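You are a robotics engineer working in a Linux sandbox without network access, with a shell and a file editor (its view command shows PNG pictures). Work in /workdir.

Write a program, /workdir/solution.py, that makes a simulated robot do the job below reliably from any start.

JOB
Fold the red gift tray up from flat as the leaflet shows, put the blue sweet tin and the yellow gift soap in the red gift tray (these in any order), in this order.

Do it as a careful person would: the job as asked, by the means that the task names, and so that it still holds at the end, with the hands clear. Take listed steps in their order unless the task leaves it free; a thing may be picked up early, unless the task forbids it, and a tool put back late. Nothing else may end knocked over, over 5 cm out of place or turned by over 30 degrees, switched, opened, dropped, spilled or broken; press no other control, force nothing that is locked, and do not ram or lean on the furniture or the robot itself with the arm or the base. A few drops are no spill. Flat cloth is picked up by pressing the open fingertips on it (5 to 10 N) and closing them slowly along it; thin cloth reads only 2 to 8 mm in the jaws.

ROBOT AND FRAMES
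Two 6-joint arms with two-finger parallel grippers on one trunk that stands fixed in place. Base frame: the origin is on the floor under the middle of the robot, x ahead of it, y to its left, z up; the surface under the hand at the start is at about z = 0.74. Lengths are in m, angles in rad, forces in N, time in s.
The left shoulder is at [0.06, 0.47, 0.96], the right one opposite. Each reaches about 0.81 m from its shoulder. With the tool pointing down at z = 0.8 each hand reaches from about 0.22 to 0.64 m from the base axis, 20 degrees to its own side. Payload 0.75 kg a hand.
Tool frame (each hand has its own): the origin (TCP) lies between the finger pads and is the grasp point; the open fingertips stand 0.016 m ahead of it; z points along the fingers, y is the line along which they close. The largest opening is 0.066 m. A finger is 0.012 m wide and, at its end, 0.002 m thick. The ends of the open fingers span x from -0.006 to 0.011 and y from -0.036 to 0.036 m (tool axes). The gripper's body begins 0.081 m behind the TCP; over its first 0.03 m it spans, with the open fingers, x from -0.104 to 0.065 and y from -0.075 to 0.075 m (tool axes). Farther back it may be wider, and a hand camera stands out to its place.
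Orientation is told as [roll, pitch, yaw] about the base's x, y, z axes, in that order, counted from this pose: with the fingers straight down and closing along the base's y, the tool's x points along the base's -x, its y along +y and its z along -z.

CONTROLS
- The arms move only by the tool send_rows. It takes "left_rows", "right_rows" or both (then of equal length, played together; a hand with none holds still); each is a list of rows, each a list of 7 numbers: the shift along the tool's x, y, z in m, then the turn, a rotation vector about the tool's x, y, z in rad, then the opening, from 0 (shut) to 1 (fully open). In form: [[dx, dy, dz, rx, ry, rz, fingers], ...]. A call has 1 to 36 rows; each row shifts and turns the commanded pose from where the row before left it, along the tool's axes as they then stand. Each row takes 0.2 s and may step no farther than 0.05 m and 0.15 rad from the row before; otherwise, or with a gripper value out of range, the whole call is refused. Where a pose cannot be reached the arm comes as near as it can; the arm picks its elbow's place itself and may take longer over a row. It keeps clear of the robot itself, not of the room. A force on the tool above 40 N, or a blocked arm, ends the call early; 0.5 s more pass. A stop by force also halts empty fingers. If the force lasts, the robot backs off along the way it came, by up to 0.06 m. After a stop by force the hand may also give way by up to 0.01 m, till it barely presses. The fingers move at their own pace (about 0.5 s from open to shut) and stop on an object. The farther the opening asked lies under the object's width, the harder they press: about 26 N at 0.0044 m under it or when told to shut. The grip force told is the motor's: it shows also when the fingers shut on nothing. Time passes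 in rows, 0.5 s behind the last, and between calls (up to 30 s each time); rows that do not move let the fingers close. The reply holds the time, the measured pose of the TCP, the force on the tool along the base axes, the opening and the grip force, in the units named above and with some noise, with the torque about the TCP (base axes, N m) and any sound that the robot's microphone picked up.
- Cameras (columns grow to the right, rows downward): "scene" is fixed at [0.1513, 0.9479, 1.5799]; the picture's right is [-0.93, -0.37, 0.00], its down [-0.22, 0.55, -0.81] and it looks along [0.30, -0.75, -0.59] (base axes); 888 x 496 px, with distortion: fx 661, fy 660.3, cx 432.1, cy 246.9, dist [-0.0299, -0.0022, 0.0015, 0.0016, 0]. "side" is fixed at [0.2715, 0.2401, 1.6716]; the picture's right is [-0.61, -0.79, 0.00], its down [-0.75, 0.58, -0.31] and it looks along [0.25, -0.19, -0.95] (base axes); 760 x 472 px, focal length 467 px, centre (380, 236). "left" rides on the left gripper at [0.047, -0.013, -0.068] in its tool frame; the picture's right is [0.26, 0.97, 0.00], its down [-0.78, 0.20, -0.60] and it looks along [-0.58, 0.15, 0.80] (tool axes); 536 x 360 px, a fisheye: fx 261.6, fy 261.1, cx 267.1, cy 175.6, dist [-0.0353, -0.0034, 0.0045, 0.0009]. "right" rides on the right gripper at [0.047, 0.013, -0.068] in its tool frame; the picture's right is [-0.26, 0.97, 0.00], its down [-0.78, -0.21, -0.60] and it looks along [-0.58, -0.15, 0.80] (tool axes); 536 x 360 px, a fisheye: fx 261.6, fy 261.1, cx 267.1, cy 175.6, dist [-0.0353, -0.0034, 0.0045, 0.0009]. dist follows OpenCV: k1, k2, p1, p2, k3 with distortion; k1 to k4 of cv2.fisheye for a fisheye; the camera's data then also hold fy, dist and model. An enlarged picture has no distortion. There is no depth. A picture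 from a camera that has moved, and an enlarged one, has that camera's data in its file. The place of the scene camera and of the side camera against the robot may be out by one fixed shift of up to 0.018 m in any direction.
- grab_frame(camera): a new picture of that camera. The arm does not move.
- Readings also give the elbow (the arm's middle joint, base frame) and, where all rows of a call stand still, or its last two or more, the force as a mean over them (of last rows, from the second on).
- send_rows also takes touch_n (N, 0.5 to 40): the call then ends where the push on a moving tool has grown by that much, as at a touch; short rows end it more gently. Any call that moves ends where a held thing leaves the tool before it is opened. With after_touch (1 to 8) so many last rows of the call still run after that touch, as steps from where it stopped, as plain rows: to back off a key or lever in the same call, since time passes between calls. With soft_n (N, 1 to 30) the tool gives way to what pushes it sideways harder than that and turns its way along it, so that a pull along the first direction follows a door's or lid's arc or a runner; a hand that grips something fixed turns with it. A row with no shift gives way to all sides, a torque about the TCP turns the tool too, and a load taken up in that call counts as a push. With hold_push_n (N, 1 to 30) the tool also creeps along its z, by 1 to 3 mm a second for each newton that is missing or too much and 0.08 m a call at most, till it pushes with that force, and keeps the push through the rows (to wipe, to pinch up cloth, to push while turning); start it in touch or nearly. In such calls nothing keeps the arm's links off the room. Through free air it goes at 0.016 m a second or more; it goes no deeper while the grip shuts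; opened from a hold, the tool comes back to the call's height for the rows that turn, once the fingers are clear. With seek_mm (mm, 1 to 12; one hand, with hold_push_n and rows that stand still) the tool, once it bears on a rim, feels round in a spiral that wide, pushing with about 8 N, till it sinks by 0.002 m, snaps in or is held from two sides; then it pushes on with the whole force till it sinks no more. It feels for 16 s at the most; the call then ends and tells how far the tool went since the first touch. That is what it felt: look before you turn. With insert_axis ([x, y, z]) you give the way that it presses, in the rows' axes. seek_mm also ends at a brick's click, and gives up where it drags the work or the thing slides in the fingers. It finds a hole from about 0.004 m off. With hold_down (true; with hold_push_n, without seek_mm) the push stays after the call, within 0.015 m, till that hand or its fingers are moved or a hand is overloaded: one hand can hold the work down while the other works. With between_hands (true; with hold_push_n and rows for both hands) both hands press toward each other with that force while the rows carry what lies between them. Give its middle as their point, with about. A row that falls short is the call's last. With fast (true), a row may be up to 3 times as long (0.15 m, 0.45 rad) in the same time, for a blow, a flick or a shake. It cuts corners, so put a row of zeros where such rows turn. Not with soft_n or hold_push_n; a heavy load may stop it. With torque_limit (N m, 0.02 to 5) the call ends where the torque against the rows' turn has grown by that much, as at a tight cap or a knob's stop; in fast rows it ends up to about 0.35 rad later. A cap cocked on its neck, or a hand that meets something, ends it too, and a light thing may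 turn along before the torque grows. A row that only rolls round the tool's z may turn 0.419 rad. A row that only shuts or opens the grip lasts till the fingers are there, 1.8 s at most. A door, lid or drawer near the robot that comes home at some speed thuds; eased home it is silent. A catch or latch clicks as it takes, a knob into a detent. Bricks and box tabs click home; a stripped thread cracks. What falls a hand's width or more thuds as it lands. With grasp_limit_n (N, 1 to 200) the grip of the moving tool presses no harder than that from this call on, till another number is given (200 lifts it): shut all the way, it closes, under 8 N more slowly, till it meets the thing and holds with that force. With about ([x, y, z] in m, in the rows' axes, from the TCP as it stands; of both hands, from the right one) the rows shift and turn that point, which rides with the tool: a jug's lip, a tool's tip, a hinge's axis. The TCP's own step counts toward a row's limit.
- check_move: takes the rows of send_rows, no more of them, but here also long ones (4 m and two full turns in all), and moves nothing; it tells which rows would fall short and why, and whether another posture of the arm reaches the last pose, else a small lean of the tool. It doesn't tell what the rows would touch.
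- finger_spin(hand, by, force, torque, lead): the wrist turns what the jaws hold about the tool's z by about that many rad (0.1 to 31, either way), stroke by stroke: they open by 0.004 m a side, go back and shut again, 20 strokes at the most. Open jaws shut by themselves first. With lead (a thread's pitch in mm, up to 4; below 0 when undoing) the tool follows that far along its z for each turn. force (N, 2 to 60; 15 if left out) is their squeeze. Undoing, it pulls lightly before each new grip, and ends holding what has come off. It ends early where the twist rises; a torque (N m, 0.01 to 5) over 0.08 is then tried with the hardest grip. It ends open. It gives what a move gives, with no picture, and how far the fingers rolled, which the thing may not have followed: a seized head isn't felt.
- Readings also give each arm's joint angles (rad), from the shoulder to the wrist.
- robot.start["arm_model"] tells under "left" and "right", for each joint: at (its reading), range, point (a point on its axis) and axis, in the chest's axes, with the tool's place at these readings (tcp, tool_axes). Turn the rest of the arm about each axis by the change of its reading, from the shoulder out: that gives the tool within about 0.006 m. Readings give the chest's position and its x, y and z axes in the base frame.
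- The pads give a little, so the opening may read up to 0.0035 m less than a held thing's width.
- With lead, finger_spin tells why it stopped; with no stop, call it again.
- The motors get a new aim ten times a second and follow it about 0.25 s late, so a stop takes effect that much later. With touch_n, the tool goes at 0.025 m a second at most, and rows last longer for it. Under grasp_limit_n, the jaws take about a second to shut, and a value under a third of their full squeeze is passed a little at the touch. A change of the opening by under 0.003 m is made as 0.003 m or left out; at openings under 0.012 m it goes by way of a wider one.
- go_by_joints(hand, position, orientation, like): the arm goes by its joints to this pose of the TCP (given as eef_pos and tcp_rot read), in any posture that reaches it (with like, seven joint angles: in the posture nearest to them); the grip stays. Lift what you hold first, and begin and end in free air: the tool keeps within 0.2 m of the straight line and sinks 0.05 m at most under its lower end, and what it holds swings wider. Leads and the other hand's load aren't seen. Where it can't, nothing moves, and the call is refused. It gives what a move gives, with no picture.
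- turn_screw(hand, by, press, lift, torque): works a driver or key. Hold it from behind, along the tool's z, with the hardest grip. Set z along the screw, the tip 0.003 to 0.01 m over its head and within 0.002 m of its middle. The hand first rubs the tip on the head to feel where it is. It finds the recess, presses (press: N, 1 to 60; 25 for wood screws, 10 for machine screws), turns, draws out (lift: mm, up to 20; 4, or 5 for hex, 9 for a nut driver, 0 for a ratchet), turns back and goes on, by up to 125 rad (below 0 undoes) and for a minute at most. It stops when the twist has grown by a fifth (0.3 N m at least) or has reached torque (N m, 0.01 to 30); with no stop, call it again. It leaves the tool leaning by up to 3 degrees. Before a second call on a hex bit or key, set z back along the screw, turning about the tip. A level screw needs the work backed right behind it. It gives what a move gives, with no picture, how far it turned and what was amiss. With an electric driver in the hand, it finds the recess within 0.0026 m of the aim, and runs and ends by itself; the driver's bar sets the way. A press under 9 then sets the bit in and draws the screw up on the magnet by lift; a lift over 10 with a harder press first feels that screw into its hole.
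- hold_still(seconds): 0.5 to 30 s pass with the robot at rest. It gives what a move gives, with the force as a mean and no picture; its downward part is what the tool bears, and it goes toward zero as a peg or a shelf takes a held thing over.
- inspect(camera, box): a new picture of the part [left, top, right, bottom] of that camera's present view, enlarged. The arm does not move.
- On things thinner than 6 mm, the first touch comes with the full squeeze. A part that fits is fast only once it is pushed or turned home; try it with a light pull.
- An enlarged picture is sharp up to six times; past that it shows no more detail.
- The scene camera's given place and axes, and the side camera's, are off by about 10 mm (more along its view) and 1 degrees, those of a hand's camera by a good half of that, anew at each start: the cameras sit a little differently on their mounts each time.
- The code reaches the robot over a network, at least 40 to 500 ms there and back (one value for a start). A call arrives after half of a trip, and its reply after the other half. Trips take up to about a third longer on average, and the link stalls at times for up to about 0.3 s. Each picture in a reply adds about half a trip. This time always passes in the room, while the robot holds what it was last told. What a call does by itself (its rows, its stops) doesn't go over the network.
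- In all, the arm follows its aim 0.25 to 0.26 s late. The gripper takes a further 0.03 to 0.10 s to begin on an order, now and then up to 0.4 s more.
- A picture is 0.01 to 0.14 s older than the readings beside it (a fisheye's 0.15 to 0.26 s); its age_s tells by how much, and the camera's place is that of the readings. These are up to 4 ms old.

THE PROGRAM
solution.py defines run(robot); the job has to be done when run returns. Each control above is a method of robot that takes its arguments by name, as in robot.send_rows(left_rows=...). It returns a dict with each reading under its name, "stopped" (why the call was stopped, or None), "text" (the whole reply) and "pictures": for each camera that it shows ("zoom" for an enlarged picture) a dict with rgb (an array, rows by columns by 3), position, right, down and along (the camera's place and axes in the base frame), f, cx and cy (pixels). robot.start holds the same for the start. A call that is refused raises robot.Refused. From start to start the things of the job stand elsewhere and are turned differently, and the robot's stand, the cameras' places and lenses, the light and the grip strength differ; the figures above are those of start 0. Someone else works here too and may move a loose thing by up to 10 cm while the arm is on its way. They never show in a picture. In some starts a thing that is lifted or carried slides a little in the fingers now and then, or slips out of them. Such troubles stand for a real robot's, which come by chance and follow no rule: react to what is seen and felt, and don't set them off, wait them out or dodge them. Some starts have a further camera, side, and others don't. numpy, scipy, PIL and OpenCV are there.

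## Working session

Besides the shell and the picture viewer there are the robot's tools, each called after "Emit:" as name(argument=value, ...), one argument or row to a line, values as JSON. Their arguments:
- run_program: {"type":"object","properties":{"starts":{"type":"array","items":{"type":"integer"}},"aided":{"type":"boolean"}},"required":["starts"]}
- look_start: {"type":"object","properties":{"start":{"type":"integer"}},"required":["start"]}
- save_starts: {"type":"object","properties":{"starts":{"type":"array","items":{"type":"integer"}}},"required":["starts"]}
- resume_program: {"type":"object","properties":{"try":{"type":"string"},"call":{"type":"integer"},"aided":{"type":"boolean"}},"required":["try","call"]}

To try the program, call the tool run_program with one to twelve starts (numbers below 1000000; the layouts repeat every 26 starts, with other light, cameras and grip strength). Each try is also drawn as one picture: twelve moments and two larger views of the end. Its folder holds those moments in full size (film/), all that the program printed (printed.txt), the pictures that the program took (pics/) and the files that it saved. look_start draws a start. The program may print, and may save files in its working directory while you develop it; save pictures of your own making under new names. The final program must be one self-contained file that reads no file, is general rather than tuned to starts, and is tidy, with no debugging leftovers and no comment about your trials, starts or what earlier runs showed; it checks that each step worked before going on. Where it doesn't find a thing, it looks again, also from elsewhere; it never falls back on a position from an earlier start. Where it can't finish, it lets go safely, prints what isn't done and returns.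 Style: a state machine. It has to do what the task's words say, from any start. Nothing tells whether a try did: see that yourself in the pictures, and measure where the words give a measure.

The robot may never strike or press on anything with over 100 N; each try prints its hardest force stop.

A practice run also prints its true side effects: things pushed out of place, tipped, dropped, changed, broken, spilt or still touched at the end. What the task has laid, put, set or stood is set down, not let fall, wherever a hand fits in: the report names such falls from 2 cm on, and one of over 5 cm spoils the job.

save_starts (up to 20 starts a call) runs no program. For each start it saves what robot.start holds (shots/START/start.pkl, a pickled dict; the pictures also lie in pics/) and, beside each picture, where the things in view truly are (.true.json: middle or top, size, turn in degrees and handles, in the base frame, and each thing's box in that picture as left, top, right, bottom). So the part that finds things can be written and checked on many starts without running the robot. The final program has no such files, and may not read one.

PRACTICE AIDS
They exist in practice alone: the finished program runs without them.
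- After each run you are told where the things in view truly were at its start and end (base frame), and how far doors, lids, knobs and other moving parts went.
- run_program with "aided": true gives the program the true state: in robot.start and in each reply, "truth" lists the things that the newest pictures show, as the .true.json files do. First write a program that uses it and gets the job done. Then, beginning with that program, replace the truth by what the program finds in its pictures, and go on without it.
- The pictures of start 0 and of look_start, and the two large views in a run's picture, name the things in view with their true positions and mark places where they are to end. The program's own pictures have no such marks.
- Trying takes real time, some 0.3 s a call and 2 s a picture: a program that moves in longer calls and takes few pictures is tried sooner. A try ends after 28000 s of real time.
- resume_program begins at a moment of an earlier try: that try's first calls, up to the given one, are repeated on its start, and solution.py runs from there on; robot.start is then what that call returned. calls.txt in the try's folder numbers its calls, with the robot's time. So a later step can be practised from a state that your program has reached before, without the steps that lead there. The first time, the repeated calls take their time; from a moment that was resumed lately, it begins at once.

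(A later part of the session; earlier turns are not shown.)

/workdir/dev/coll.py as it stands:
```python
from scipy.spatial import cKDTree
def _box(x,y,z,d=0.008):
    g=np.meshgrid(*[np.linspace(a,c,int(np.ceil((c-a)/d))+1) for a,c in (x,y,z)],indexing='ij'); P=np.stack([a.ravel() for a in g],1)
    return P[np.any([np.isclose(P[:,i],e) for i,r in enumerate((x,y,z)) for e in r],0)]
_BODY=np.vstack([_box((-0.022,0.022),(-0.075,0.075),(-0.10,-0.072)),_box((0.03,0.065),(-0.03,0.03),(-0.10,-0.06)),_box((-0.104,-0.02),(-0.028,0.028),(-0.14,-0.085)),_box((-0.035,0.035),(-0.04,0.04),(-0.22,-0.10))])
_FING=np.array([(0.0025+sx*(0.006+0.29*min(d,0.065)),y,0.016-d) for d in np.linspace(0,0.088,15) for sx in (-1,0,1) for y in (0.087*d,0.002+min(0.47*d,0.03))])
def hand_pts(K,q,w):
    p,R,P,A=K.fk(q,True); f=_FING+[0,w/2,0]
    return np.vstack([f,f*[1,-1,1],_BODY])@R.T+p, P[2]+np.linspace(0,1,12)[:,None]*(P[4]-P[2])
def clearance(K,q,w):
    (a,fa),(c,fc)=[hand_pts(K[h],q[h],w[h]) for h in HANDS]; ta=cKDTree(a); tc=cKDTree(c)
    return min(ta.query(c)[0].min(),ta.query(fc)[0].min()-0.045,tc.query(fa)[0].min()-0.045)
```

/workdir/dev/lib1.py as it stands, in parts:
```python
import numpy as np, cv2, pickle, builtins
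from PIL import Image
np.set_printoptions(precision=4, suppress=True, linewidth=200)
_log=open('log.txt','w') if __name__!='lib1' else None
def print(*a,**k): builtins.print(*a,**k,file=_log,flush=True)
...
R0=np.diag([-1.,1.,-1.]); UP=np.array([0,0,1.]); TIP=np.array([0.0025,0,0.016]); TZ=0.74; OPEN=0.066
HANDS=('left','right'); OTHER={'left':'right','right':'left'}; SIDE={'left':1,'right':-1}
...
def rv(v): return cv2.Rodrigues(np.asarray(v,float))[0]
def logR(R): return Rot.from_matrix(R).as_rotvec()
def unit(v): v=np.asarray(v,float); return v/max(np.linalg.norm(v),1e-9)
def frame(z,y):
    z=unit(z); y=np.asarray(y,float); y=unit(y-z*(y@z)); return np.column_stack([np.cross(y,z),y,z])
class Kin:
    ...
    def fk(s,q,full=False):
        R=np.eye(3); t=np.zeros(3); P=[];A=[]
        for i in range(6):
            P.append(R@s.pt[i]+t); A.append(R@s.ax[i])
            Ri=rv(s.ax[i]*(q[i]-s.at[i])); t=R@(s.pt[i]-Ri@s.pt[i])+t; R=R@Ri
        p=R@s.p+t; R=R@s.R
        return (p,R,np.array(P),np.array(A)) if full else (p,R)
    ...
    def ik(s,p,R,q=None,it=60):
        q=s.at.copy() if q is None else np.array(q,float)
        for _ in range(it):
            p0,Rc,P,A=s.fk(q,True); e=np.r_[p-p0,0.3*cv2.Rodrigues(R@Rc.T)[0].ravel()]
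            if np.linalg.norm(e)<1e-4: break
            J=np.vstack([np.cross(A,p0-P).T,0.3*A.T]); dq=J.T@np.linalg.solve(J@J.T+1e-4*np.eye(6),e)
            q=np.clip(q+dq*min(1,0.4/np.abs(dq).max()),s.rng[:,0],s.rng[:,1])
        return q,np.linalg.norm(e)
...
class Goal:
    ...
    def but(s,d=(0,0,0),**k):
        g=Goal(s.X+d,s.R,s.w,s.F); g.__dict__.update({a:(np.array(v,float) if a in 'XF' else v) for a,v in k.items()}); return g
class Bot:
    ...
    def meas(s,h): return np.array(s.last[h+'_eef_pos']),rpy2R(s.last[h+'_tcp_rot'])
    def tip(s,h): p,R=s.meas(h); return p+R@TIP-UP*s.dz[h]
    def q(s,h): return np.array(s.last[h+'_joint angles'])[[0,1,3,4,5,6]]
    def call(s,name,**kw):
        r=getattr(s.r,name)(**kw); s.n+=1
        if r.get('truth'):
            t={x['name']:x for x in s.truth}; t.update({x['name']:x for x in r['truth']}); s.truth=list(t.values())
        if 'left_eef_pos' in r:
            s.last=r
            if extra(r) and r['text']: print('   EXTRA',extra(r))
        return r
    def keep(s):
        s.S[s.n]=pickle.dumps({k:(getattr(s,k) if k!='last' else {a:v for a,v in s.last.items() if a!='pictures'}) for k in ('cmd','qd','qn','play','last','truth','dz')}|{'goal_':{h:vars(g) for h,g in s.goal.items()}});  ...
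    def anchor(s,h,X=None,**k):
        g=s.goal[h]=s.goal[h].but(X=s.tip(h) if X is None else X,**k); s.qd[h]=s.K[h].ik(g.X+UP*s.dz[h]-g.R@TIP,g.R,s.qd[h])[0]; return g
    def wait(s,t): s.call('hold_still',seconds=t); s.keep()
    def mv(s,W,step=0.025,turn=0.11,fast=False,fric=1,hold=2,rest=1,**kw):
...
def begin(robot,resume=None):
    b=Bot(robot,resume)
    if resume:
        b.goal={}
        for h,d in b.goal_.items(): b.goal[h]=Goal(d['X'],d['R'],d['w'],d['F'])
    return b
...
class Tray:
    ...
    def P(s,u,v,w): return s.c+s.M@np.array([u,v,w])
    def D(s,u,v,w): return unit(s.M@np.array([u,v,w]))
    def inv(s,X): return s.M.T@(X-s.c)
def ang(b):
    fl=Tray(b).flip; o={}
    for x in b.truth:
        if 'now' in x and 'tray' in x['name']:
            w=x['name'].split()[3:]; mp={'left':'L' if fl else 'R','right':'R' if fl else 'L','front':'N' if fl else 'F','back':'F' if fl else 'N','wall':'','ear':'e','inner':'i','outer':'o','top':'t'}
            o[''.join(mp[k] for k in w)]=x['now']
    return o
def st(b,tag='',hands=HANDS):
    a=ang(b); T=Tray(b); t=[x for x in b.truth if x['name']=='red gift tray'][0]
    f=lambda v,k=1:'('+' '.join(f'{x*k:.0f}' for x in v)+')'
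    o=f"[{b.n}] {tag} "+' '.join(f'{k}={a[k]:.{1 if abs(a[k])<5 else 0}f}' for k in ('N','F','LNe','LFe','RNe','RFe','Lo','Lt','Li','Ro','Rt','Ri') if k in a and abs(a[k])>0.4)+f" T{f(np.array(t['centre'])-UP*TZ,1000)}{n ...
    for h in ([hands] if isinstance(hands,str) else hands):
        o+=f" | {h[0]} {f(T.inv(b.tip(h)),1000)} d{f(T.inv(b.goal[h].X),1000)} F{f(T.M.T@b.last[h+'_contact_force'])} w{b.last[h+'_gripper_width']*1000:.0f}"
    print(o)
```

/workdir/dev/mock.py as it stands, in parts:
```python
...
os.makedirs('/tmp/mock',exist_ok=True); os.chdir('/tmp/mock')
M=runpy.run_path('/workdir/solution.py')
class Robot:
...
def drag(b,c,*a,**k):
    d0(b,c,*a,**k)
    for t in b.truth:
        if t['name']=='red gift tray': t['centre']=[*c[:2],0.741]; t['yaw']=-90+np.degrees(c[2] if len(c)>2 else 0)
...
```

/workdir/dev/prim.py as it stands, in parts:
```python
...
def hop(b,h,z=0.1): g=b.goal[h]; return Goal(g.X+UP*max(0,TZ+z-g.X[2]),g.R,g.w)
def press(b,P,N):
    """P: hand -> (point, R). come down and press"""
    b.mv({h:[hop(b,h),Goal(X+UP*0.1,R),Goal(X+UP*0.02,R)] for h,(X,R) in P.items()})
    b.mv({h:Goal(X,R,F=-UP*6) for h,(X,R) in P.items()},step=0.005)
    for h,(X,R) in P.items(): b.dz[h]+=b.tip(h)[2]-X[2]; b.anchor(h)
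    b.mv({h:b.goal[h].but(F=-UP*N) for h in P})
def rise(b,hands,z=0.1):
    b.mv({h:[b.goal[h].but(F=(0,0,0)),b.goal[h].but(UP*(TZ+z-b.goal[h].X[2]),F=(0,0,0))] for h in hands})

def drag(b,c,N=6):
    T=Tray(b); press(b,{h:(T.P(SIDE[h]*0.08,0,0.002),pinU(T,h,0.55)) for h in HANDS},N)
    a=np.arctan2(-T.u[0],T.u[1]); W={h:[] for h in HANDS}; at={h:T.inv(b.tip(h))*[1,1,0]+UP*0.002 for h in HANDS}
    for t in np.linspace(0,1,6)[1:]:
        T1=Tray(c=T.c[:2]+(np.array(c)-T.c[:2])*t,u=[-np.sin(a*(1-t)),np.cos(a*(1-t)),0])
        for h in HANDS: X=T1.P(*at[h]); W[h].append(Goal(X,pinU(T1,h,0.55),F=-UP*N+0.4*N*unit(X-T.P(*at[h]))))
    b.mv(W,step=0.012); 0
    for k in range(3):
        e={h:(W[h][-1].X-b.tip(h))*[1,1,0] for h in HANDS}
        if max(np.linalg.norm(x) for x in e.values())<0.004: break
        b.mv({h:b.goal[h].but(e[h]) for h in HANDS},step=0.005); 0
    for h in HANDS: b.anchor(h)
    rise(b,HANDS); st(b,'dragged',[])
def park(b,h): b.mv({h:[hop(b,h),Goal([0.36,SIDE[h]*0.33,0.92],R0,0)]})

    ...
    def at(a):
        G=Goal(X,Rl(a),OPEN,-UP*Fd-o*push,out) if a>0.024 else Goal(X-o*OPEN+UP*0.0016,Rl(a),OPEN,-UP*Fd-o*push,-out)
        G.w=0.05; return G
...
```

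```bash
cd /workdir/dev; sed -i "s/b.mv({h:b.goal\[h\].but(e\[h\]) for h in HANDS},step=0.005)/b.mv({h:b.goal[h].but(e[h]) for h in HANDS},step=0.005,fric=0)/" prim.py
cat > e14.py <<'E'
def tool(T,h,s,lean,side=0,flip=1):
    """fingers closing across a long wall; lean>0: body outward; side: body toward own shoulder"""
    R=frame(T.D(-SIDE[h]*np.sin(side),0,-np.cos(side)),T.v*SIDE[h]*flip)
    return rv(np.cross(UP,s*T.v)*lean)@R
def finger(b,h,d):
    y=b.meas(h)[1][:,1]; return b.tip(h)+y*np.sign(y@d)*b.last[h+'_gripper_width']/2
def FG(X,R,d,w=OPEN,F=(0,0,0)): return Goal(X,R,w,F,np.sign(R[:,1]@d))
def relay(b,s,A,B,Fd=20,G=3.5):
    T=Tray(b); o=s*T.v; key='N' if s<0 else 'F'; ax=np.cross(o,UP)
    RA=lambda a:tool(T,A,s,a,0,-1); RB=lambda a:tool(T,B,s,a,0.3)
    R={A:RA(0.14),B:RB(0.15)}; E={h:T.P(SIDE[h]*0.078,s*0.123,0) for h in HANDS}; L=[]
    def show(t): L.append(f"{t}:{ang(b)[key]:.1f}/s{(T.c-Tray(b).c)@o*1000:.0f}/w{b.last[A+'_gripper_width']*1000:.0f}/q{ax@b.last[A+'_torque']:.1f}/"+'/'.join('%.0f,%.1f'%(s*Tray(b).inv(finger(b,h,o))[1]*1000-123,(finger(b,h,o)[2]-TZ)*1000) for h in (A,B)))
    b.mv({h:[hop(b,h,0.07),FG(E[h]+o*0.01+UP*0.07,R[h],o),FG(E[h]+o*0.01+UP*0.02,R[h],o)] for h in HANDS},grasp_limit_n=200)
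    b.mv({h:FG(E[h]+o*0.01,R[h],o,F=-UP*8) for h in HANDS},step=0.005)
    for h in HANDS: b.dz[h]+=finger(b,h,o)[2]-TZ; b.anchor(h)
    b.mv({h:FG(E[h]-o*0.002,R[h],o,F=-UP*6-o*3) for h in HANDS},step=0.003); show('slid')
    X={h:finger(b,h,o)*[1,1,0]+UP*TZ for h in HANDS}; F=-UP*Fd-o*5
    b.anchor(A); b.anchor(B)
    b.mv({A:FG(X[A],R[A],o,F=F),B:FG(X[B]+o*0.003,R[B],o,F=-UP*5)}); show('load'); q0=ax@b.last[A+'_torque']
    for a in np.arange(0.12,-0.15,-0.02):
        b.mv({A:FG(X[A],RA(a),o,F=F)},turn=0.01,hold=0,rest=0)
        if ax@b.last[A+'_torque']<0.1: break
    show(f'a{a:.2f}')
    b.goal[A]=b.goal[A].but(w=0.05); b.mv({A:b.goal[A].but()},hold=3,rest=0,fric=0,grasp_limit_n=G); show('shut')
    Xi=b.goal[A].X-RA(a)[:,1]*np.sign(RA(a)[:,1]@o)*OPEN/2; z0=finger(b,A,o)[2]
    for k in range(8):
        a-=0.025; b.mv({A:FG(Xi,RA(a),-o,F=F).but(w=0.05)},turn=0.01,hold=0,rest=0)
        if k%2: show(f'a{a:.2f}')
        if finger(b,A,o)[2]>z0+0.0055: break
    show('up'); d=(X[A]-finger(b,A,o))@o; XB=X[B]-o*max(d,0)
    b.mv({B:FG(XB-o*0.004,R[B],o,F=-UP*5-o*3)},step=0.002,hold=0,rest=0); show('under')
    b.mv({B:FG(XB-o*0.010+UP*0.010,R[B],o,F=-o*3)},step=0.002,hold=0,rest=0); show('rise')
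    b.mv({A:b.goal[A].but(w=OPEN,F=-UP*Fd)},hold=0,fric=0); show('open')
    b.mv({B:FG(XB-o*0.019+UP*0.018,R[B],o,F=-o*3)},step=0.003); show('rise')
    print(f'[{b.n}]',' '.join(L)); L.clear()
    if ang(b)[key]<20: return False
    H=XB-o*0.052
    b.mv({B:Goal(H+UP*0.018,RB(0),0.0)},step=0.004,grasp_limit_n=8,hold=4); st(b,'clamp')
    g=b.anchor(A); b.mv({A:[g.but(F=(0,0,0)),g.but(UP*0.08,F=(0,0,0))]}); park(b,A); st(b,'clamp')
    H=b.tip(B)*[1,1,0]+UP*TZ; H1=H*1; H1[0]=0.37+s*0.071
    arc=lambda a:Goal(H1+0.018*(UP*np.cos(a)+o*np.sin(a)),RB(a),0.0)
    b.mv({B:[arc(a) for a in (0,-0.2,-0.4,-0.6,-0.75)]},step=0.012,turn=0.08); st(b,'over',B)
    b.wait(30); st(b,'held',B)
    b.mv({B:[arc(a) for a in (-0.6,-0.4,-0.2,0)]},turn=0.08); b.mv({B:[arc(0).but(w=OPEN),arc(0).but(UP*0.08,w=OPEN)]},grasp_limit_n=200); st(b,'free',[]); b.wait(20); st(b,'later',[])
    return True
def run(robot):
    b=begin(robot)
    for s,c in ((-1,(0.43,0.0)),(1,(0.36,0.0))):
        for k in range(3):
            drag(b,c)
            if relay(b,s,'left','right'): break
            for h in HANDS: b.anchor(h,w=OPEN)
            rise(b,HANDS)
E
cat lib1.py coll.py prim.py e14.py > ../solution.py; sed 's/if ang(b)\[key\]<20: return False//' ../solution.py > /tmp/s.py; sed -i "s|runpy.run_path('/workdir/solution.py')|runpy.run_path(os.environ.get('S','/workdir/solution.py'))|" mock.py; S=/tmp/s.py python mock.py 2>&1 | tail -2 | cut -c1-150; grep CLOSE /tmp/mock/log.txt
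```

```text
[64] later  T(360 0 1)0/0
```

Emit:
run_program(
  starts=[4],
  aided=true,
)

```text
start 4: the program ran to its end; ended at 300 s after 160 calls; force stops 1, the hardest at 40 N; side effects: none; picture: runs/034_start4/film.png
truly, at the start (base frame, m): red gift tray middle [0.444, -0.026, 0.741], turned -85.0 degrees; blue sweet tin middle [0.352, 0.346, 0.76], turned 5.0 degrees; red gift tray inside top [0.448, -0.025, 0.742], turned -85.0 degrees; yellow gift soap middle [0.5, -0.3, 0.756], turned 172.0 degrees; red gift tray left inner wall middle [0.427, 0.162, 0.741], turned to 0.0 degrees (shut 90.0, open 0.0); red gift tray left wall top middle [0.429, 0.134, 0.741], turned to 0.0 degrees (shut 90.0, open 0.0); red gift tray left outer wall middle [0.432, 0.106, 0.741], turned to 0.0 degrees (shut 90.0, open 0.0); red gift tray left front ear middle [0.336, 0.1, 0.741], turned to 0.0 degrees (shut 90.0, open 0.0); red gift tray left back ear middle [0.527, 0.118, 0.741], turned to 0.0 degrees (shut 90.0, open 0.0); red gift tray right front ear middle [0.361, -0.169, 0.741], turned to 0.0 degrees (shut 90.0, open 0.0); red gift tray front wall middle [0.347, -0.034, 0.741], turned to 0.0 degrees (shut 90.0, open 0.0); red gift tray right outer wall middle [0.456, -0.157, 0.741], turned to 0.0 degrees (shut 90.0, open 0.0); red gift tray right wall top middle [0.459, -0.185, 0.741], turned to 0.0 degrees (shut 90.0, open 0.0); red gift tray right inner wall middle [0.462, -0.213, 0.741], turned to 0.0 degrees (shut 90.0, open 0.0); red gift tray back wall middle [0.541, -0.017, 0.741], turned to 0.0 degrees (shut 90.0, open 0.0); red gift tray right back ear middle [0.552, -0.151, 0.741], turned to 0.0 degrees (shut 90.0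, open 0.0)
truly, at the end (base frame, m): red gift tray middle [0.345, 0.007, 0.741], turned -99.0 degrees; blue sweet tin middle [0.352, 0.346, 0.76], turned 5.0 degrees; red gift tray inside top [0.349, 0.007, 0.742], turned -99.0 degrees; yellow gift soap middle [0.5, -0.3, 0.756], turned 172.0 degrees; red gift tray left back ear middle [0.46, 0.126, 0.741], turned to 0.1 degrees (shut 90.0, open 0.0); red gift tray right back ear middle [0.419, -0.141, 0.741], turned to 0.0 degrees (shut 90.0, open 0.0); red gift tray back wall middle [0.441, -0.008, 0.741], turned to 0.0 degrees (shut 90.0, open 0.0); red gift tray left outer wall middle [0.366, 0.138, 0.741], turned to 0.1 degrees (shut 90.0, open 0.0); red gift tray right outer wall middle [0.325, -0.123, 0.741], turned to 0.0 degrees (shut 90.0, open 0.0); red gift tray left wall top middle [0.37, 0.166, 0.741], turned to 0.0 degrees (shut 90.0, open 0.0); red gift tray right wall top middle [0.32, -0.151, 0.741], turned to 0.0 degrees (shut 90.0, open 0.0); red gift tray left inner wall middle [0.374, 0.193, 0.741], turned to -0.0 degrees (shut 90.0, open 0.0); red gift tray right inner wall middle [0.316, -0.179, 0.741], turned to 0.0 degrees (shut 90.0, open 0.0); red gift tray right front ear middle [0.23, -0.111, 0.741], turned to 0.0 degrees (shut 90.0, open 0.0); red gift tray left front ear middle [0.272, 0.156, 0.741], turned to 0.1 degrees (shut 90.0, open 0.0); red gift tray front wall middle [0.249, 0.022, 0.741], turned to 0.1 degrees (shut 90.0, open 0.0)
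truly, parts that move: red gift tray left inner wall turns from 90 (shut) to 0 (open) degrees: 0 at the start, 0 to 0 on the way, -0 at the end; red gift tray left wall top turns from 90 (shut) to 0 (open) degrees: 0 at the start, 0 to 0 on the way, 0 at the end; red gift tray left outer wall turns from 90 (shut) to 0 (open) degrees: 0 at the start, 0 to 0.1 on the way, 0.1 at the end; red gift tray left front ear turns from 90 (shut) to 0 (open) degrees: 0 at the start, 0 to 0.1 on the way, 0.1 at the end; red gift tray left back ear turns from 90 (shut) to 0 (open) degrees: 0 at the start, 0 to 0.1 on the way, 0.1 at the end; red gift tray right front ear turns from 90 (shut) to 0 (open) degrees: 0 at the start, 0 to 0.1 on the way, 0 at the end; red gift tray front wall turns from 90 (shut) to 0 (open) degrees: 0 at the start, 0 to 7 on the way, 0.1 at the end; red gift tray right outer wall turns from 90 (shut) to 0 (open) degrees: 0 at the start, 0 to 0.2 on the way, 0 at the end
```

```bash
cd /workdir; cat $(ls -d runs/* | tail -1)/log.txt
```

```text
[5] dragged  T(432 -1 1)2/0
[27] slid:0.0/s8/w66/q0.0/4,0.1/-0,0.3 load:0.0/s10/w66/q0.7/5,-0.3/1,0.2 a-0.04:0.0/s10/w65/q-0.8/3,1.1/2,0.2 shut:-0.0/s10/w65/q-0.4/2,1.3/2,0.2 a-0.09:3.3/s10/w65/q-0.8/2,4.7/2,0.2 a-0.14:7.0/s11/w65/q-0.9/2,8.4/3,0.2 up:7.0/s11/w65/q-0.9/2,8.4/3,0.2 under:6.9/s12/w65/q-0.7/3,8.2/-2,0.0 rise:0.0/s17/w50/q-0.6/-13,6.1/-8,10.4 open:0.1/s20/w66/q-0.9/2,8.5/-5,11.0 rise:0.1/s20/w66/q-0.6/3,8.5/-14,17.1
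[33] dragged  T(430 0 1)0/0
[56] slid:0.1/s8/w66/q0.6/3,0.0/6,0.1 load:0.1/s9/w66/q0.8/4,-0.3/5,0.1 a-0.04:0.4/s10/w66/q-0.9/3,1.1/5,0.1 shut:-0.0/s12/w63/q-0.3/3,1.3/7,0.3 a-0.09:3.3/s12/w63/q-0.8/3,4.4/7,0.3 a-0.14:0.6/s11/w50/q-0.4/-12,6.8/6,0.3 up:0.6/s11/w50/q-0.7/-12,7.6/6,0.3 under:0.0/s19/w50/q-0.7/-12,7.8/-1,-0.1 rise:-0.0/s22/w50/q-0.7/-12,7.7/-9,10.8 open:0.1/s25/w66/q-0.6/4,10.2/-9,11.0 rise:0.1/s25/w66/q-0.6/5,10.2/-15,16.6
[62] dragged  T(430 0 1)0/0
[85] slid:0.1/s9/w66/q0.3/4,0.0/-1,0.7 load:0.1/s10/w66/q0.9/4,-0.4/0,0.2 a-0.04:0.5/s11/w66/q-0.8/2,1.1/1,0.0 shut:0.6/s11/w65/q-0.5/2,1.3/1,0.3 a-0.09:4.2/s11/w65/q-0.8/2,4.9/2,0.3 a-0.14:0.8/s12/w50/q-0.7/-13,6.5/3,0.4 up:0.8/s12/w50/q-0.7/-13,7.8/3,0.4 under:0.0/s23/w50/q-0.5/-14,7.6/-0,0.3 rise:-0.0/s26/w50/q-0.7/-14,7.8/-7,9.5 open:0.1/s29/w66/q-0.5/2,10.1/-6,9.9 rise:0.1/s29/w66/q-0.5/3,10.0/-15,17.1
[91] dragged  T(370 2 1)-1/0
[109] slid:0.1/s0/w66/q0.4/-1,0.3/1,0.3 load:0.1/s0/w66/q1.0/-2,-0.4/1,0.1 a0.06:0.1/s0/w66/q-0.3/-2,-0.9/1,0.2 shut:-0.0/s0/w64/q0.7/-3,-0.8/1,0.2 a0.01:3.6/s1/w64/q-0.6/-3,2.0/2,0.2 a-0.04:6.5/s1/w64/q-0.7/-3,4.3/2,0.2 up:8.5/s1/w64/q-0.7/-4,6.0/2,0.2 under:6.0/s4/w64/q-0.4/-3,6.1/-0,0.4 rise:0.5/s10/w51/q-0.7/-16,4.5/-3,2.6 open:0.3/s12/w66/q-0.5/-2,5.5/-4,2.6 rise:0.0/s12/w66/q-0.5/-1,5.3/-16,9.0
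[115] dragged  T(363 -1 1)-3/0
[133] slid:0.0/s0/w66/q0.4/1,0.4/2,0.4 load:0.0/s0/w66/q1.0/-1,-0.5/2,-0.0 a0.06:0.0/s0/w65/q-0.4/-2,-0.5/2,0.1 shut:0.0/s0/w64/q-0.1/-3,-0.7/2,0.1 a0.01:3.3/s0/w64/q-0.7/-4,2.0/2,0.1 a-0.04:6.2/s1/w63/q-0.7/-4,4.6/3,0.1 up:8.0/s1/w63/q-0.7/-4,5.9/3,0.1 under:1.4/s4/w50/q-0.7/-18,4.3/1,0.2 rise:1.2/s10/w50/q-0.6/-18,4.4/0,2.8 open:1.2/s14/w66/q-0.5/-1,5.4/-1,2.8 rise:0.7/s14/w66/q-0.5/-1,5.4/-12,10.0
   EXTRA ['stopped in row 3 (left hand): the force on the tool passed its limit at 40 N (the readings are from after the stop); the commanded pose is now the measured one']
[142] dragged F=0.7 T(358 1 1)-4/0
[159] slid:0.7/s0/w66/q0.4/-2,0.3/1,0.5 load:0.7/s0/w66/q1.0/-2,-0.2/1,0.3 a0.06:0.7/s2/w66/q-0.4/-1,-0.7/1,0.4 shut:0.7/s2/w64/q-0.4/-2,-0.8/2,0.3 a0.01:3.6/s3/w64/q-0.7/-4,1.6/4,0.3 a-0.04:7.7/s3/w64/q-0.8/-4,4.8/4,0.4 up:7.7/s3/w64/q-0.8/-4,4.8/4,0.4 under:7.7/s5/w64/q-0.6/-3,4.7/-1,0.5 rise:7.1/s11/w64/q-0.5/-4,4.7/-0,1.0 open:5.9/s12/w66/q-0.9/-1,4.2/-0,1.5 rise:0.0/s13/w66/q-0.8/-2,4.2/-11,10.2
```

```bash
cd /workdir/dev; python - <<'E'
s=open('e14.py').read()
i=s.index('def relay'); j=s.index('def run')
new='''def relay(b,s,A,B,Fd=22,G=3):
    T=Tray(b); o=s*T.v; key='N' if s<0 else 'F'; ax=np.cross(o,UP)
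    R=lambda h,a,side=0:tool(T,h,s,a,side,-1)
    E={h:T.P(SIDE[h]*0.08,s*0.123,0) for h in HANDS}; L=[]
    def show(t): L.append(f"{t}:{ang(b)[key]:.1f}/s{(T.c-Tray(b).c)@o*1000:.0f}"+''.join('[w%.0f q%.1f %.0f,%.1f]'%(b.last[h+'_gripper_width']*1000,ax@b.last[h+'_torque'],s*Tray(b).inv(finger(b,h,o))[1]*1000-123,(finger(b,h,o)[2]-TZ)*1000) for h in (A,B)))
    def flush(): print(f'[{b.n}]',' '.join(L)); L.clear()
    b.mv({h:[hop(b,h,0.07),FG(E[h]+o*0.01+UP*0.07,R(h,0.14),o),FG(E[h]+o*0.01+UP*0.02,R(h,0.14),o)] for h in HANDS},grasp_limit_n=200)
    b.mv({h:FG(E[h]+o*0.01,R(h,0.14),o,F=-UP*8) for h in HANDS},step=0.005)
    for h in HANDS: b.dz[h]+=finger(b,h,o)[2]-TZ; b.anchor(h)
    b.mv({h:FG(E[h]-o*0.002,R(h,0.14),o,F=-UP*6-o*3) for h in HANDS},step=0.003); show('slid')
    X={h:finger(b,h,o)*[1,1,0]+UP*TZ for h in HANDS}; F=-UP*Fd-o*5
    b.anchor(A); b.anchor(B)
    b.mv({h:FG(X[h],R(h,0.14),o,F=F) for h in HANDS}); a={h:0.14 for h in HANDS}; todo=list(HANDS)
    while todo:
        for h in todo: a[h]-=0.02
        b.mv({h:FG(X[h],R(h,a[h]),o,F=F) for h in todo},turn=0.01,hold=0,rest=0)
        todo=[h for h in todo if ax@b.last[h+'_torque']>0.1 and a[h]>-0.15]
    show(f'a{a[A]:.2f},{a[B]:.2f}')
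    Xi={h:b.goal[h].X-R(h,a[h])[:,1]*np.sign(R(h,a[h])[:,1]@o)*OPEN/2 for h in HANDS}
    sweep=lambda h,x,w:b.mv({h:FG(Xi[h],R(h,x),-o,F=F).but(w=w)},turn=0.01,hold=0,rest=0)
    def shut(h,w,G): b.goal[h]=b.goal[h].but(w=w); b.mv({h:b.goal[h].but()},hold=3,rest=0,fric=0,grasp_limit_n=G)
    b.mv({A:FG(X[A],R(A,a[A]+0.03),o,F=F)},turn=0.01,hold=0,rest=0)
    shut(A,0.05,G); show('shut')
    sweep(A,a[A]-0.04,0.05); show('up'); sweep(A,a[A]-0.08,0.05); show('up')
    shut(B,0.04,4); show('B'); shut(A,OPEN,G); show('open'); flush()
    for x in (0.1,0.2,0.35,0.5):
        sweep(B,a[B]-x,0.04); show(f'{x}')
        if ang(b)[key]<2 and REAL: break
    flush()
    if ang(b)[key]<20 and REAL: return False
    H=finger(b,A,o)*[1,1,0]+UP*TZ-o*0.052; g=b.anchor(A)
    b.mv({A:[g.but(F=(0,0,0)),g.but(UP*0.008,F=(0,0,0)),Goal(H+UP*0.015,R(A,0,0.2),0.0)]},step=0.004,grasp_limit_n=8,hold=4); st(b,'clamp')
    g=b.anchor(B,w=OPEN); b.mv({B:[g.but(F=(0,0,0)),g.but(UP*0.03-o*0.01,F=(0,0,0)),g.but(UP*0.09-o*0.03,F=(0,0,0))]}); park(b,B); st(b,'clamp')
    H=b.tip(A)*[1,1,0]+UP*TZ; H1=H*1; H1[0]=0.37+s*0.071
    arc=lambda a:Goal(H1+0.015*(UP*np.cos(a)+o*np.sin(a)),R(A,a,0.2),0.0)
    b.mv({A:[arc(a) for a in (0,-0.2,-0.4,-0.6,-0.75)]},step=0.012,turn=0.08); st(b,'over',A)
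    b.wait(30); st(b,'held',A)
    b.mv({A:[arc(a) for a in (-0.6,-0.4,-0.2,0)]},turn=0.08); b.mv({A:[arc(0).but(w=OPEN),arc(0).but(UP*0.08,w=OPEN)]},grasp_limit_n=200); st(b,'free',[]); b.wait(20); st(b,'later',[])
    return True
'''
open('e14.py','w').write(s[:i]+new+s[j:])
s=open('lib1.py').read()
if 'REAL' not in s: open('lib1.py','w').write(s.replace("from PIL import Image\n","from PIL import Image\nimport os; REAL=os.getcwd()!='/tmp/mock'\n",1))
E
cat lib1.py coll.py prim.py e14.py > ../solution.py; python mock.py 2>&1 | tail -2 | cut -c1-150; grep -A1 CLOSE /tmp/mock/log.txt | cut -c1-50
```

```text
               ^^^^^^^^^^^^^^^^^^^^^^^^^^^^^^^^^^^^^^^^^^^^^^
RuntimeError: IK FAIL left [0.4334 0.087  0.7529] [ 0.9024  0.6635  1.7556 -0.9048  0.3463  3.0543] 0.050475821788615295
```

```bash
cd /workdir/dev; cat >> prim.py <<'E'

def solve(b,h,g):
    K=b.K[h]; p=g.X+UP*b.dz[h]-g.R@TIP; d=p-K.pt[1]; q=K.at.copy(); q[0]+=np.arctan2(d[1],d[0])-np.arctan2(*(K.p-K.pt[1])[1::-1]); q[1:5]=(0.5,1.0,0,1.4)
    x=np.cross(g.R[:,2],K.fk(q)[1][:,2]); Rn=rv(-unit(x)*np.arcsin(min(1,np.linalg.norm(x)))).T@g.R if False else rv(unit(x)*np.arcsin(min(1,np.linalg.norm(x))))@g.R
    r=logR(K.fk(q)[1].T@Rn)[2]*np.sign(K.fk(q,True)[3][5]@K.fk(q)[1][:,2]); q[5]=np.clip((q[5]+r+np.pi)%(2*np.pi)-np.pi,-3,3)
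    return K.ik(p,g.R,q)
def fly(b,W,z=0.1,**kw):
    """rise, go by a joint-space line to above each goal, come down"""
    P={}
    for h,g in W.items():
        a=hop(b,h,z); top=g.but(UP*max(0,TZ+z-g.X[2]),F=(0,0,0)); K=b.K[h]
        q0=K.ik(a.X+UP*b.dz[h]-a.R@TIP,a.R,b.qd[h])[0]; q1,e=solve(b,h,top)
        if e>1e-3: raise RuntimeError(f'NO POSE {h} {top.X} {q1}')
        P[h]=[a]
        for t in np.linspace(0,1,7)[1:]:
            p,R=K.fk(q0+(q1-q0)*t); X=p+R@TIP-UP*b.dz[h]; P[h].append(Goal(X,R,a.w+(g.w-a.w)*t))
        P[h].append(g)
    return b.mv(P,step=0.04,turn=0.14,**kw)
E
python - <<'E'
s=open('e14.py').read()
s=s.replace("b.mv({h:[hop(b,h,0.07),FG(E[h]+o*0.01+UP*0.07,R(h,0.14),o),FG(E[h]+o*0.01+UP*0.02,R(h,0.14),o)] for h in HANDS},grasp_limit_n=200)","fly(b,{h:FG(E[h]+o*0.01+UP*0.02,R(h,0.14),o) for h in HANDS},0.08,grasp_limit_n=200)")
s=s.replace("R(A,0,0.2),0.0)]},step=0.004","R(A,0),0.0)]},step=0.004")
s=s.replace("    H=b.tip(A)*[1,1,0]+UP*TZ; H1","""    b.mv({A:b.goal[A].but(w=OPEN)},grasp_limit_n=200); T=Tray(b); st(b,'let go',[]); R=lambda h,a,side=0:tool(T,h,s,a,side)
    fly(b,{A:Goal(T.P(SIDE[A]*0.06,s*0.085,0.015),R(A,0,0.2),OPEN)},0.08); b.mv({A:Goal(T.P(SIDE[A]*0.06,s*0.071,0.015),R(A,0,0.2),0)},step=0.004,grasp_limit_n=8,hold=4); st(b,'clamp',A)
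    H=b.tip(A)*[1,1,0]+UP*TZ; H1""")
open('e14.py','w').write(s)
s=open('prim.py').read()
s=s.replace("b.mv({h:[hop(b,h),Goal(X+UP*0.1,R),Goal(X+UP*0.02,R)] for h,(X,R) in P.items()})","fly(b,{h:Goal(X+UP*0.02,R) for h,(X,R) in P.items()})")
s=s.replace("def park(b,h): b.mv({h:[hop(b,h),Goal([0.36,SIDE[h]*0.33,0.92],R0,0)]})","def park(b,h): fly(b,{h:Goal([0.36,SIDE[h]*0.33,0.92],R0,0)})")
s=s.replace("rv(-unit(x)*np.arcsin(min(1,np.linalg.norm(x)))).T@g.R if False else ","")
open('prim.py','w').write(s)
E
cat lib1.py coll.py prim.py e14.py > ../solution.py; python mock.py 2>&1 | tail -2 | cut -c1-150; grep -A1 CLOSE /tmp/mock/log.txt | cut -c1-50
```

```text
[64] later  T(360 0 1)0/0
```

Emit:
run_program(
  starts=[4],
  aided=true,
)

```text
start 4: the program crashed; ended at 158 s after 46 calls; force stops 1, the hardest at 40 N; side effects: none; picture: runs/035_start4/film.png
truly, at the start (base frame, m): red gift tray middle [0.444, -0.026, 0.741], turned -85.0 degrees; blue sweet tin middle [0.352, 0.346, 0.76], turned 5.0 degrees; red gift tray inside top [0.448, -0.025, 0.742], turned -85.0 degrees; yellow gift soap middle [0.5, -0.3, 0.756], turned 172.0 degrees; red gift tray left inner wall middle [0.427, 0.162, 0.741], turned to 0.0 degrees (shut 90.0, open 0.0); red gift tray left wall top middle [0.429, 0.134, 0.741], turned to 0.0 degrees (shut 90.0, open 0.0); red gift tray left outer wall middle [0.432, 0.106, 0.741], turned to 0.0 degrees (shut 90.0, open 0.0); red gift tray left front ear middle [0.336, 0.1, 0.741], turned to 0.0 degrees (shut 90.0, open 0.0); red gift tray left back ear middle [0.527, 0.118, 0.741], turned to 0.0 degrees (shut 90.0, open 0.0); red gift tray right front ear middle [0.361, -0.169, 0.741], turned to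 0.0 degrees (shut 90.0, open 0.0); red gift tray front wall middle [0.347, -0.034, 0.741], turned to 0.0 degrees (shut 90.0, open 0.0); red gift tray right outer wall middle [0.456, -0.157, 0.741], turned to 0.0 degrees (shut 90.0, open 0.0); red gift tray right wall top middle [0.459, -0.185, 0.741], turned to 0.0 degrees (shut 90.0, open 0.0); red gift tray right inner wall middle [0.462, -0.213, 0.741], turned to 0.0 degrees (shut 90.0, open 0.0); red gift tray back wall middle [0.541, -0.017, 0.741], turned to 0.0 degrees (shut 90.0, open 0.0); red gift tray right back ear middle [0.552, -0.151, 0.741], turned to 0.0 degrees (shut 90.0, open 0.0)
truly, at the end (base frame, m): red gift tray middle [0.367, 0.006, 0.741], turned -83.0 degrees; blue sweet tin middle [0.352, 0.346, 0.76], turned 5.0 degrees; red gift tray inside top [0.371, 0.007, 0.742], turned -83.0 degrees; yellow gift soap middle [0.5, -0.3, 0.756], turned 172.0 degrees; red gift tray left outer wall middle [0.351, 0.137, 0.741], turned to 0.1 degrees (shut 90.0, open 0.0); red gift tray right outer wall middle [0.384, -0.125, 0.741], turned to 0.1 degrees (shut 90.0, open 0.0); red gift tray left wall top middle [0.347, 0.165, 0.741], turned to -0.0 degrees (shut 90.0, open 0.0); red gift tray right wall top middle [0.387, -0.153, 0.741], turned to -0.0 degrees (shut 90.0, open 0.0); red gift tray right front ear middle [0.291, -0.139, 0.75], turned to 0.0 degrees (shut 90.0, open 0.0); red gift tray left front ear middle [0.257, 0.129, 0.75], turned to 0.4 degrees (shut 90.0, open 0.0); red gift tray left inner wall middle [0.344, 0.193, 0.741], turned to -0.0 degrees (shut 90.0, open 0.0); red gift tray right inner wall middle [0.391, -0.18, 0.741], turned to -0.0 degrees (shut 90.0, open 0.0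); red gift tray left back ear middle [0.445, 0.152, 0.741], turned to 0.3 degrees (shut 90.0, open 0.0); red gift tray front wall middle [0.273, -0.006, 0.75], turned to 20.9 degrees (shut 90.0, open 0.0); red gift tray right back ear middle [0.479, -0.116, 0.741], turned to 0.0 degrees (shut 90.0, open 0.0); red gift tray back wall middle [0.464, 0.018, 0.741], turned to 0.1 degrees (shut 90.0, open 0.0)
truly, parts that move: red gift tray left inner wall turns from 90 (shut) to 0 (open) degrees: 0 at the start, 0 to 0 on the way, -0 at the end; red gift tray left wall top turns from 90 (shut) to 0 (open) degrees: 0 at the start, 0 to 0 on the way, -0 at the end; red gift tray left outer wall turns from 90 (shut) to 0 (open) degrees: 0 at the start, 0 to 0.6 on the way, 0.1 at the end; red gift tray left front ear turns from 90 (shut) to 0 (open) degrees: 0 at the start, 0 to 0.6 on the way, 0.4 at the end; red gift tray left back ear turns from 90 (shut) to 0 (open) degrees: 0 at the start, 0 to 0.4 on the way, 0.3 at the end; red gift tray right front ear turns from 90 (shut) to 0 (open) degrees: 0 at the start, -0.1 to 0 on the way, 0 at the end; red gift tray front wall turns from 90 (shut) to 0 (open) degrees: 0 at the start, 0 to 51.6 on the way, 20.9 at the end; red gift tray right outer wall turns from 90 (shut) to 0 (open) degrees: 0 at the start, 0 to 0.2 on the way, 0.1 at the end
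Traceback (most recent call last):
  File "solution.py", line 293, in run
    if relay(b,s,'left','right'): break
       ~~~~~^^^^^^^^^^^^^^^^^^^^
  File "solution.py", line 253, in relay
    fly(b,{h:FG(E[h]+o*0.01+UP*0.02,R(h,0.14),o) for h in HANDS},0.08,grasp_limit_n=200)
    ~~~^^^^^^^^^^^^^^^^^^^^^^^^^^^^^^^^^^^^^^^^^^^^^^^^^^^^^^^^^^^^^^^^^^^^^^^^^^^^^^^^^
  File "solution.py", line 234, in fly
    if e>1e-3: raise RuntimeError(f'NO POSE {h} {top.X} {q1}')
               ^^^^^^^^^^^^^^^^^^^^^^^^^^^^^^^^^^^^^^^^^^^^^^^
RuntimeError: NO POSE right [ 0.4763 -0.0612  0.82  ] [0.7428 1.2217 0.1005 0.0849 1.8483 2.2096]
```

```bash
cd /workdir; cat $(ls -d runs/* | tail -1)/log.txt | cut -c1-420
```

```text
   EXTRA ['stopped in row 5 (left hand): the force on the tool passed its limit at 40 N (the readings are from after the stop); the commanded pose is now the measured one']
[7] dragged LNe=0.5 T(433 -2 1)2/0
[26] slid:0.2/s11[w66 q0.7 6,0.0][w66 q0.2 1,-0.0] a-0.04,-0.00:0.8/s12[w65 q-0.9 4,1.0][w66 q-0.9 -1,0.2] shut:0.9/s12[w64 q0.4 4,0.6][w66 q-0.9 -2,0.4] up:3.9/s12[w63 q-1.1 3,3.6][w66 q-0.6 -2,-0.0] up:6.6/s12[w63 q-1.0 2,6.3][w66 q-0.7 -2,-0.0] B:6.5/s12[w63 q-1.2 2,6.5][w65 q-0.5 -2,-0.2] open:6.5/s12[w64 q-0.7 3,6.9][w65 q-0.8 -2,-0.0]
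[30] 0.1:13.4/s13[w64 q-0.5 4,6.9][w65 q-1.0 -2,6.3] 0.2:20.8/s13[w64 q-0.5 4,6.7][w64 q-0.5 -4,12.6] 0.35:31.5/s13[w64 q-0.5 4,6.7][w63 q-0.8 -8,21.6] 0.5:41.9/s13[w64 q-0.5 4,6.9][w62 q-0.7 -13,29.6]
[31] clamp N=44 LNe=0.5 T(456 -5 1)-4/0 | l (85 -94 9) d(82 -91 15) F(3 -4 -3) w31 | r (-92 -83 16) d(-93 -92 16) F(-1 -9 29) w62
[33] clamp N=52 LNe=0.5 T(462 -5 1)-3/0 | l (85 -94 13) d(83 -95 15) F(-2 1 2) w19 | r (-330 -84 180) d(-330 -85 180) F(2 4 -1) w0
[34] let go N=26 T(467 -6 1)-4/0
[36] clamp N=19 T(479 -15 2)-8/1 | l (65 -87 16) d(62 -88 15) F(0 0 1) w31
[37] over N=20 T(412 22 15)12/12 | l (61 -90 12) d(60 -92 11) F(-6 5 0) w0
[38] held N=20 T(412 22 15)12/12 | l (61 -90 12) d(60 -92 11) F(-1 1 1) w0
[40] free N=20 T(376 30 1)15/0
[41] later N=20 T(376 30 1)15/0
[46] dragged N=21 T(367 6 1)7/0
```

```bash
cd /workdir/dev; sed -i "s/print('   EXTRA',extra(r))/print('   EXTRA',s.n,[x[:60] for x in extra(r)])/" lib1.py; sed -i "s/b.mv(W,step=0.012)/b.mv(W,step=0.012,fric=0)/" prim.py; python - <<'E'
s=open('e14.py').read()
i=s.index("    if ang(b)[key]<20 and REAL")
open('wall.py','w').write(s[:i]+'''    return ang(b)[key]>20 or not REAL
def grip(b,h,w,G):
    b.goal[h]=b.goal[h].but(w=w); b.call('send_rows',**{h+'_rows':[[0,0,0,0,0,0,w/OPEN]]},grasp_limit_n=G); b.keep()
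def stand(b,s,A,B):
    T=Tray(b); o=s*T.v; R=lambda h,a,side=0:tool(T,h,s,a,side,-1)
    uA=T.inv(b.tip(A))[0]; g=b.anchor(A); P=lambda v,z:T.P(uA,s*v,z)
    b.mv({A:[g.but(F=(0,0,0)),Goal(P(0.091,0.006),R(A,0),OPEN)]},step=0.004); grip(b,A,0.034,3); st(b,'touch')
    grip(b,B,OPEN,200); st(b,'B open')
    b.mv({A:[Goal(P(0.083,0.014),R(A,0),0.034),Goal(P(0.071,0.02),R(A,0),0.034)]},step=0.003,grasp_limit_n=10); st(b,'arc')
    grip(b,A,0,10); st(b,'clamp')
    g=b.anchor(B,w=OPEN); b.mv({B:[g.but(F=(0,0,0)),g.but(UP*0.09,F=(0,0,0))]}); park(b,B); st(b,'clamp',A)
    grip(b,A,OPEN,200); st(b,'let go',[])
def crease(b,s,A,top=0.75,hold=30):
    T=Tray(b); o=s*T.v; R=lambda a:tool(T,A,s,a,0.2); key='N' if s<0 else 'F'; th=np.radians(ang(b)[key]); z=0.02
    mid=0.071+np.cos(th)*(0.052+z/max(np.sin(th),0.6))/2
    fly(b,{A:Goal(T.P(SIDE[A]*0.06,s*mid,z),R(0),OPEN)},0.08); grip(b,A,0,10); st(b,'clamp',A)
    H1=b.tip(A)*[1,1,0]+UP*TZ; H1[0]=0.37+s*0.071
    arc=lambda a:Goal(H1+z*(UP*np.cos(a)+o*np.sin(a)),R(a),0.0)
    b.mv({A:[arc(a) for a in np.linspace(0,-top,5)]},step=0.012,turn=0.08); st(b,'over',A)
    b.wait(hold); st(b,'held',A)
    b.mv({A:[arc(a) for a in np.linspace(-top,0,5)[1:]]},turn=0.08); grip(b,A,OPEN,200); st(b,'free',[]); rise(b,[A]); b.wait(20); st(b,'later',[])
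''')
open('e15.py','w').write('''def run(robot):
    b=begin(robot,('035_start4',30) if REAL else None)
    if not REAL: drag(b,(0.43,0)); relay(b,-1,'left','right')
    stand(b,-1,'left','right'); crease(b,-1,'left')
    drag(b,(0.345,0))
    if relay(b,1,'left','right'): stand(b,1,'left','right'); crease(b,1,'left')
''')
E
cat lib1.py coll.py prim.py wall.py e15.py > ../solution.py; python mock.py 2>&1 | tail -2 | cut -c1-150; grep -A1 CLOSE /tmp/mock/log.txt | cut -c1-50
```

```text
[74] later  T(345 0 1)0/0
```

Emit:
resume_program(
  try="035_start4",
  call=30,
  aided=true,
)

```text
start 4: the program ran to its end; ended at 200 s after 37 calls; force stops 1, the hardest at 40 N; side effects: gift tray is still touched; picture: runs/036_start4/film.png
truly, at the start (base frame, m): red gift tray middle [0.444, -0.026, 0.741], turned -85.0 degrees; blue sweet tin middle [0.352, 0.346, 0.76], turned 5.0 degrees; red gift tray inside top [0.448, -0.025, 0.742], turned -85.0 degrees; yellow gift soap middle [0.5, -0.3, 0.756], turned 172.0 degrees; red gift tray left inner wall middle [0.427, 0.162, 0.741], turned to 0.0 degrees (shut 90.0, open 0.0); red gift tray left wall top middle [0.429, 0.134, 0.741], turned to 0.0 degrees (shut 90.0, open 0.0); red gift tray left outer wall middle [0.432, 0.106, 0.741], turned to 0.0 degrees (shut 90.0, open 0.0); red gift tray left front ear middle [0.336, 0.1, 0.741], turned to 0.0 degrees (shut 90.0, open 0.0); red gift tray left back ear middle [0.527, 0.118, 0.741], turned to 0.0 degrees (shut 90.0, open 0.0); red gift tray right front ear middle [0.361, -0.169, 0.741], turned to 0.0 degrees (shut 90.0, open 0.0); red gift tray front wall middle [0.347, -0.034, 0.741], turned to 0.0 degrees (shut 90.0, open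 0.0); red gift tray right outer wall middle [0.456, -0.157, 0.741], turned to 0.0 degrees (shut 90.0, open 0.0); red gift tray right wall top middle [0.459, -0.185, 0.741], turned to 0.0 degrees (shut 90.0, open 0.0); red gift tray right inner wall middle [0.462, -0.213, 0.741], turned to 0.0 degrees (shut 90.0, open 0.0); red gift tray back wall middle [0.541, -0.017, 0.741], turned to 0.0 degrees (shut 90.0, open 0.0); red gift tray right back ear middle [0.552, -0.151, 0.741], turned to 0.0 degrees (shut 90.0, open 0.0)
truly, at the end (base frame, m): red gift tray middle [0.341, -0.002, 0.741], turned -90.0 degrees; blue sweet tin middle [0.352, 0.346, 0.76], turned 5.0 degrees; red gift tray inside top [0.345, -0.002, 0.742], turned -90.0 degrees; yellow gift soap middle [0.5, -0.3, 0.756], turned 172.0 degrees; red gift tray left back ear middle [0.438, 0.132, 0.741], turned to 0.3 degrees (shut 90.0, open 0.0); red gift tray back wall middle [0.438, -0.003, 0.741], turned to 0.6 degrees (shut 90.0, open 0.0); red gift tray left outer wall middle [0.342, 0.13, 0.741], turned to 0.0 degrees (shut 90.0, open 0.0); red gift tray right back ear middle [0.436, -0.138, 0.741], turned to 0.2 degrees (shut 90.0, open 0.0); red gift tray right outer wall middle [0.34, -0.134, 0.741], turned to 0.1 degrees (shut 90.0, open 0.0); red gift tray left wall top middle [0.343, 0.158, 0.741], turned to -0.0 degrees (shut 90.0, open 0.0); red gift tray right wall top middle [0.34, -0.163, 0.741], turned to 0.0 degrees (shut 90.0, open 0.0); red gift tray left inner wall middle [0.343, 0.186, 0.741], turned to -0.0 degrees (shut 90.0, open 0.0); red gift tray right inner wall middle [0.34, -0.191, 0.741], turned to 0.0 degrees (shut 90.0, open 0.0); red gift tray front wall middle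 [0.245, -0.002, 0.749], turned to 17.1 degrees (shut 90.0, open 0.0); red gift tray right front ear middle [0.246, -0.137, 0.748], turned to -0.0 degrees (shut 90.0, open 0.0); red gift tray left front ear middle [0.248, 0.134, 0.748], turned to 0.4 degrees (shut 90.0, open 0.0)
truly, parts that move: red gift tray left inner wall turns from 90 (shut) to 0 (open) degrees: 0 at the start, 0 to 0 on the way, -0 at the end; red gift tray left wall top turns from 90 (shut) to 0 (open) degrees: 0 at the start, 0 to 0 on the way, -0 at the end; red gift tray left outer wall turns from 90 (shut) to 0 (open) degrees: 0 at the start, 0 to 0.6 on the way, 0 at the end; red gift tray left front ear turns from 90 (shut) to 0 (open) degrees: 0 at the start, 0 to 0.6 on the way, 0.4 at the end; red gift tray left back ear turns from 90 (shut) to 0 (open) degrees: 0 at the start, 0 to 0.4 on the way, 0.3 at the end; red gift tray right front ear turns from 90 (shut) to 0 (open) degrees: 0 at the start, 0 to 0 on the way, -0 at the end; red gift tray front wall turns from 90 (shut) to 0 (open) degrees: 0 at the start, 0 to 42.3 on the way, 17.1 at the end; red gift tray right outer wall turns from 90 (shut) to 0 (open) degrees: 0 at the start, 0 to 0.4 on the way, 0.1 at the end
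```

```bash
cd /workdir; cat $(ls -d runs/* | tail -1)/log.txt | cut -c1-420
```

```text
[32] touch N=42 LNe=0.5 T(448 0 1)0/0 | l (86 -93 2) d(82 -93 6) F(-2 3 0) w34 | r (-91 -84 16) d(-91 -91 16) F(-7 -17 28) w62
   EXTRA 33 ['stopped in row 1 (left hand): the held thing left the tool; ']
[33] B open N=42 LNe=0.5 T(448 0 1)0/0 | l (86 -93 2) d(82 -93 6) F(4 -3 -1) w34 | r (-91 -85 17) d(-91 -91 16) F(4 3 5) w65
[34] arc N=28 LNe=0.5 T(464 -10 2)-9/0 | l (82 -104 15) d(77 -102 20) F(4 -4 -1) w34 | r (-96 -86 18) d(-97 -93 16) F(5 5 4) w66
[35] clamp N=29 LNe=0.5 T(467 -13 1)-11/0 | l (80 -110 15) d(76 -108 20) F(-0 -0 2) w19 | r (-97 -85 17) d(-97 -93 16) F(2 3 3) w66
[37] clamp N=31 LNe=0.5 T(469 -12 1)-10/0 | l (80 -110 16) d(76 -109 20) F(3 -4 1) w18
[38] let go N=21 LNe=0.5 T(469 -12 1)-10/0
[40] clamp N=22 LNe=0.5 T(468 -12 1)-9/0 | l (67 -110 15) d(62 -109 20) F(3 -2 1) w18
[41] over N=15 LNe=0.5 T(400 -9 17)-11/13 | l (62 -101 10) d(60 -101 15) F(-4 6 -0) w0
[42] held N=14 LNe=0.5 T(401 -9 17)-11/13 | l (62 -102 9) d(60 -102 15) F(-1 1 1) w0
[44] free N=14 LNe=0.5 T(373 8 5)-4/3
[46] later N=17 LNe=0.5 T(370 8 1)-5/0
[52] dragged N=17 LNe=0.5 T(348 -3 1)-1/0
[66] slid:0.1/s0[w66 q0.5 2,0.1][w66 q0.3 -16,21.0] a0.06,0.12:0.1/s1[w64 q-0.9 1,-0.5][w66 q-0.1 -44,-5.2] shut:0.1/s3[w60 q0.8 2,-0.9][w66 q-0.2 -42,-4.8] up:2.7/s3[w54 q-0.8 -3,1.6][w66 q-0.1 -42,-4.3] up:4.8/s3[w54 q-0.8 -4,3.1][w66 q-0.1 -42,-3.9] B:4.9/s3[w54 q-0.7 -4,3.1][w49 q-0.1 -51,-2.3] open:0.6/s7[w64 q-0.9 6,3.5][w40 q-0.1 -51,-1.4]
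[67] 0.1:0.6/s7[w64 q-0.9 7,3.5][w40 q-0.2 -52,0.9]
```

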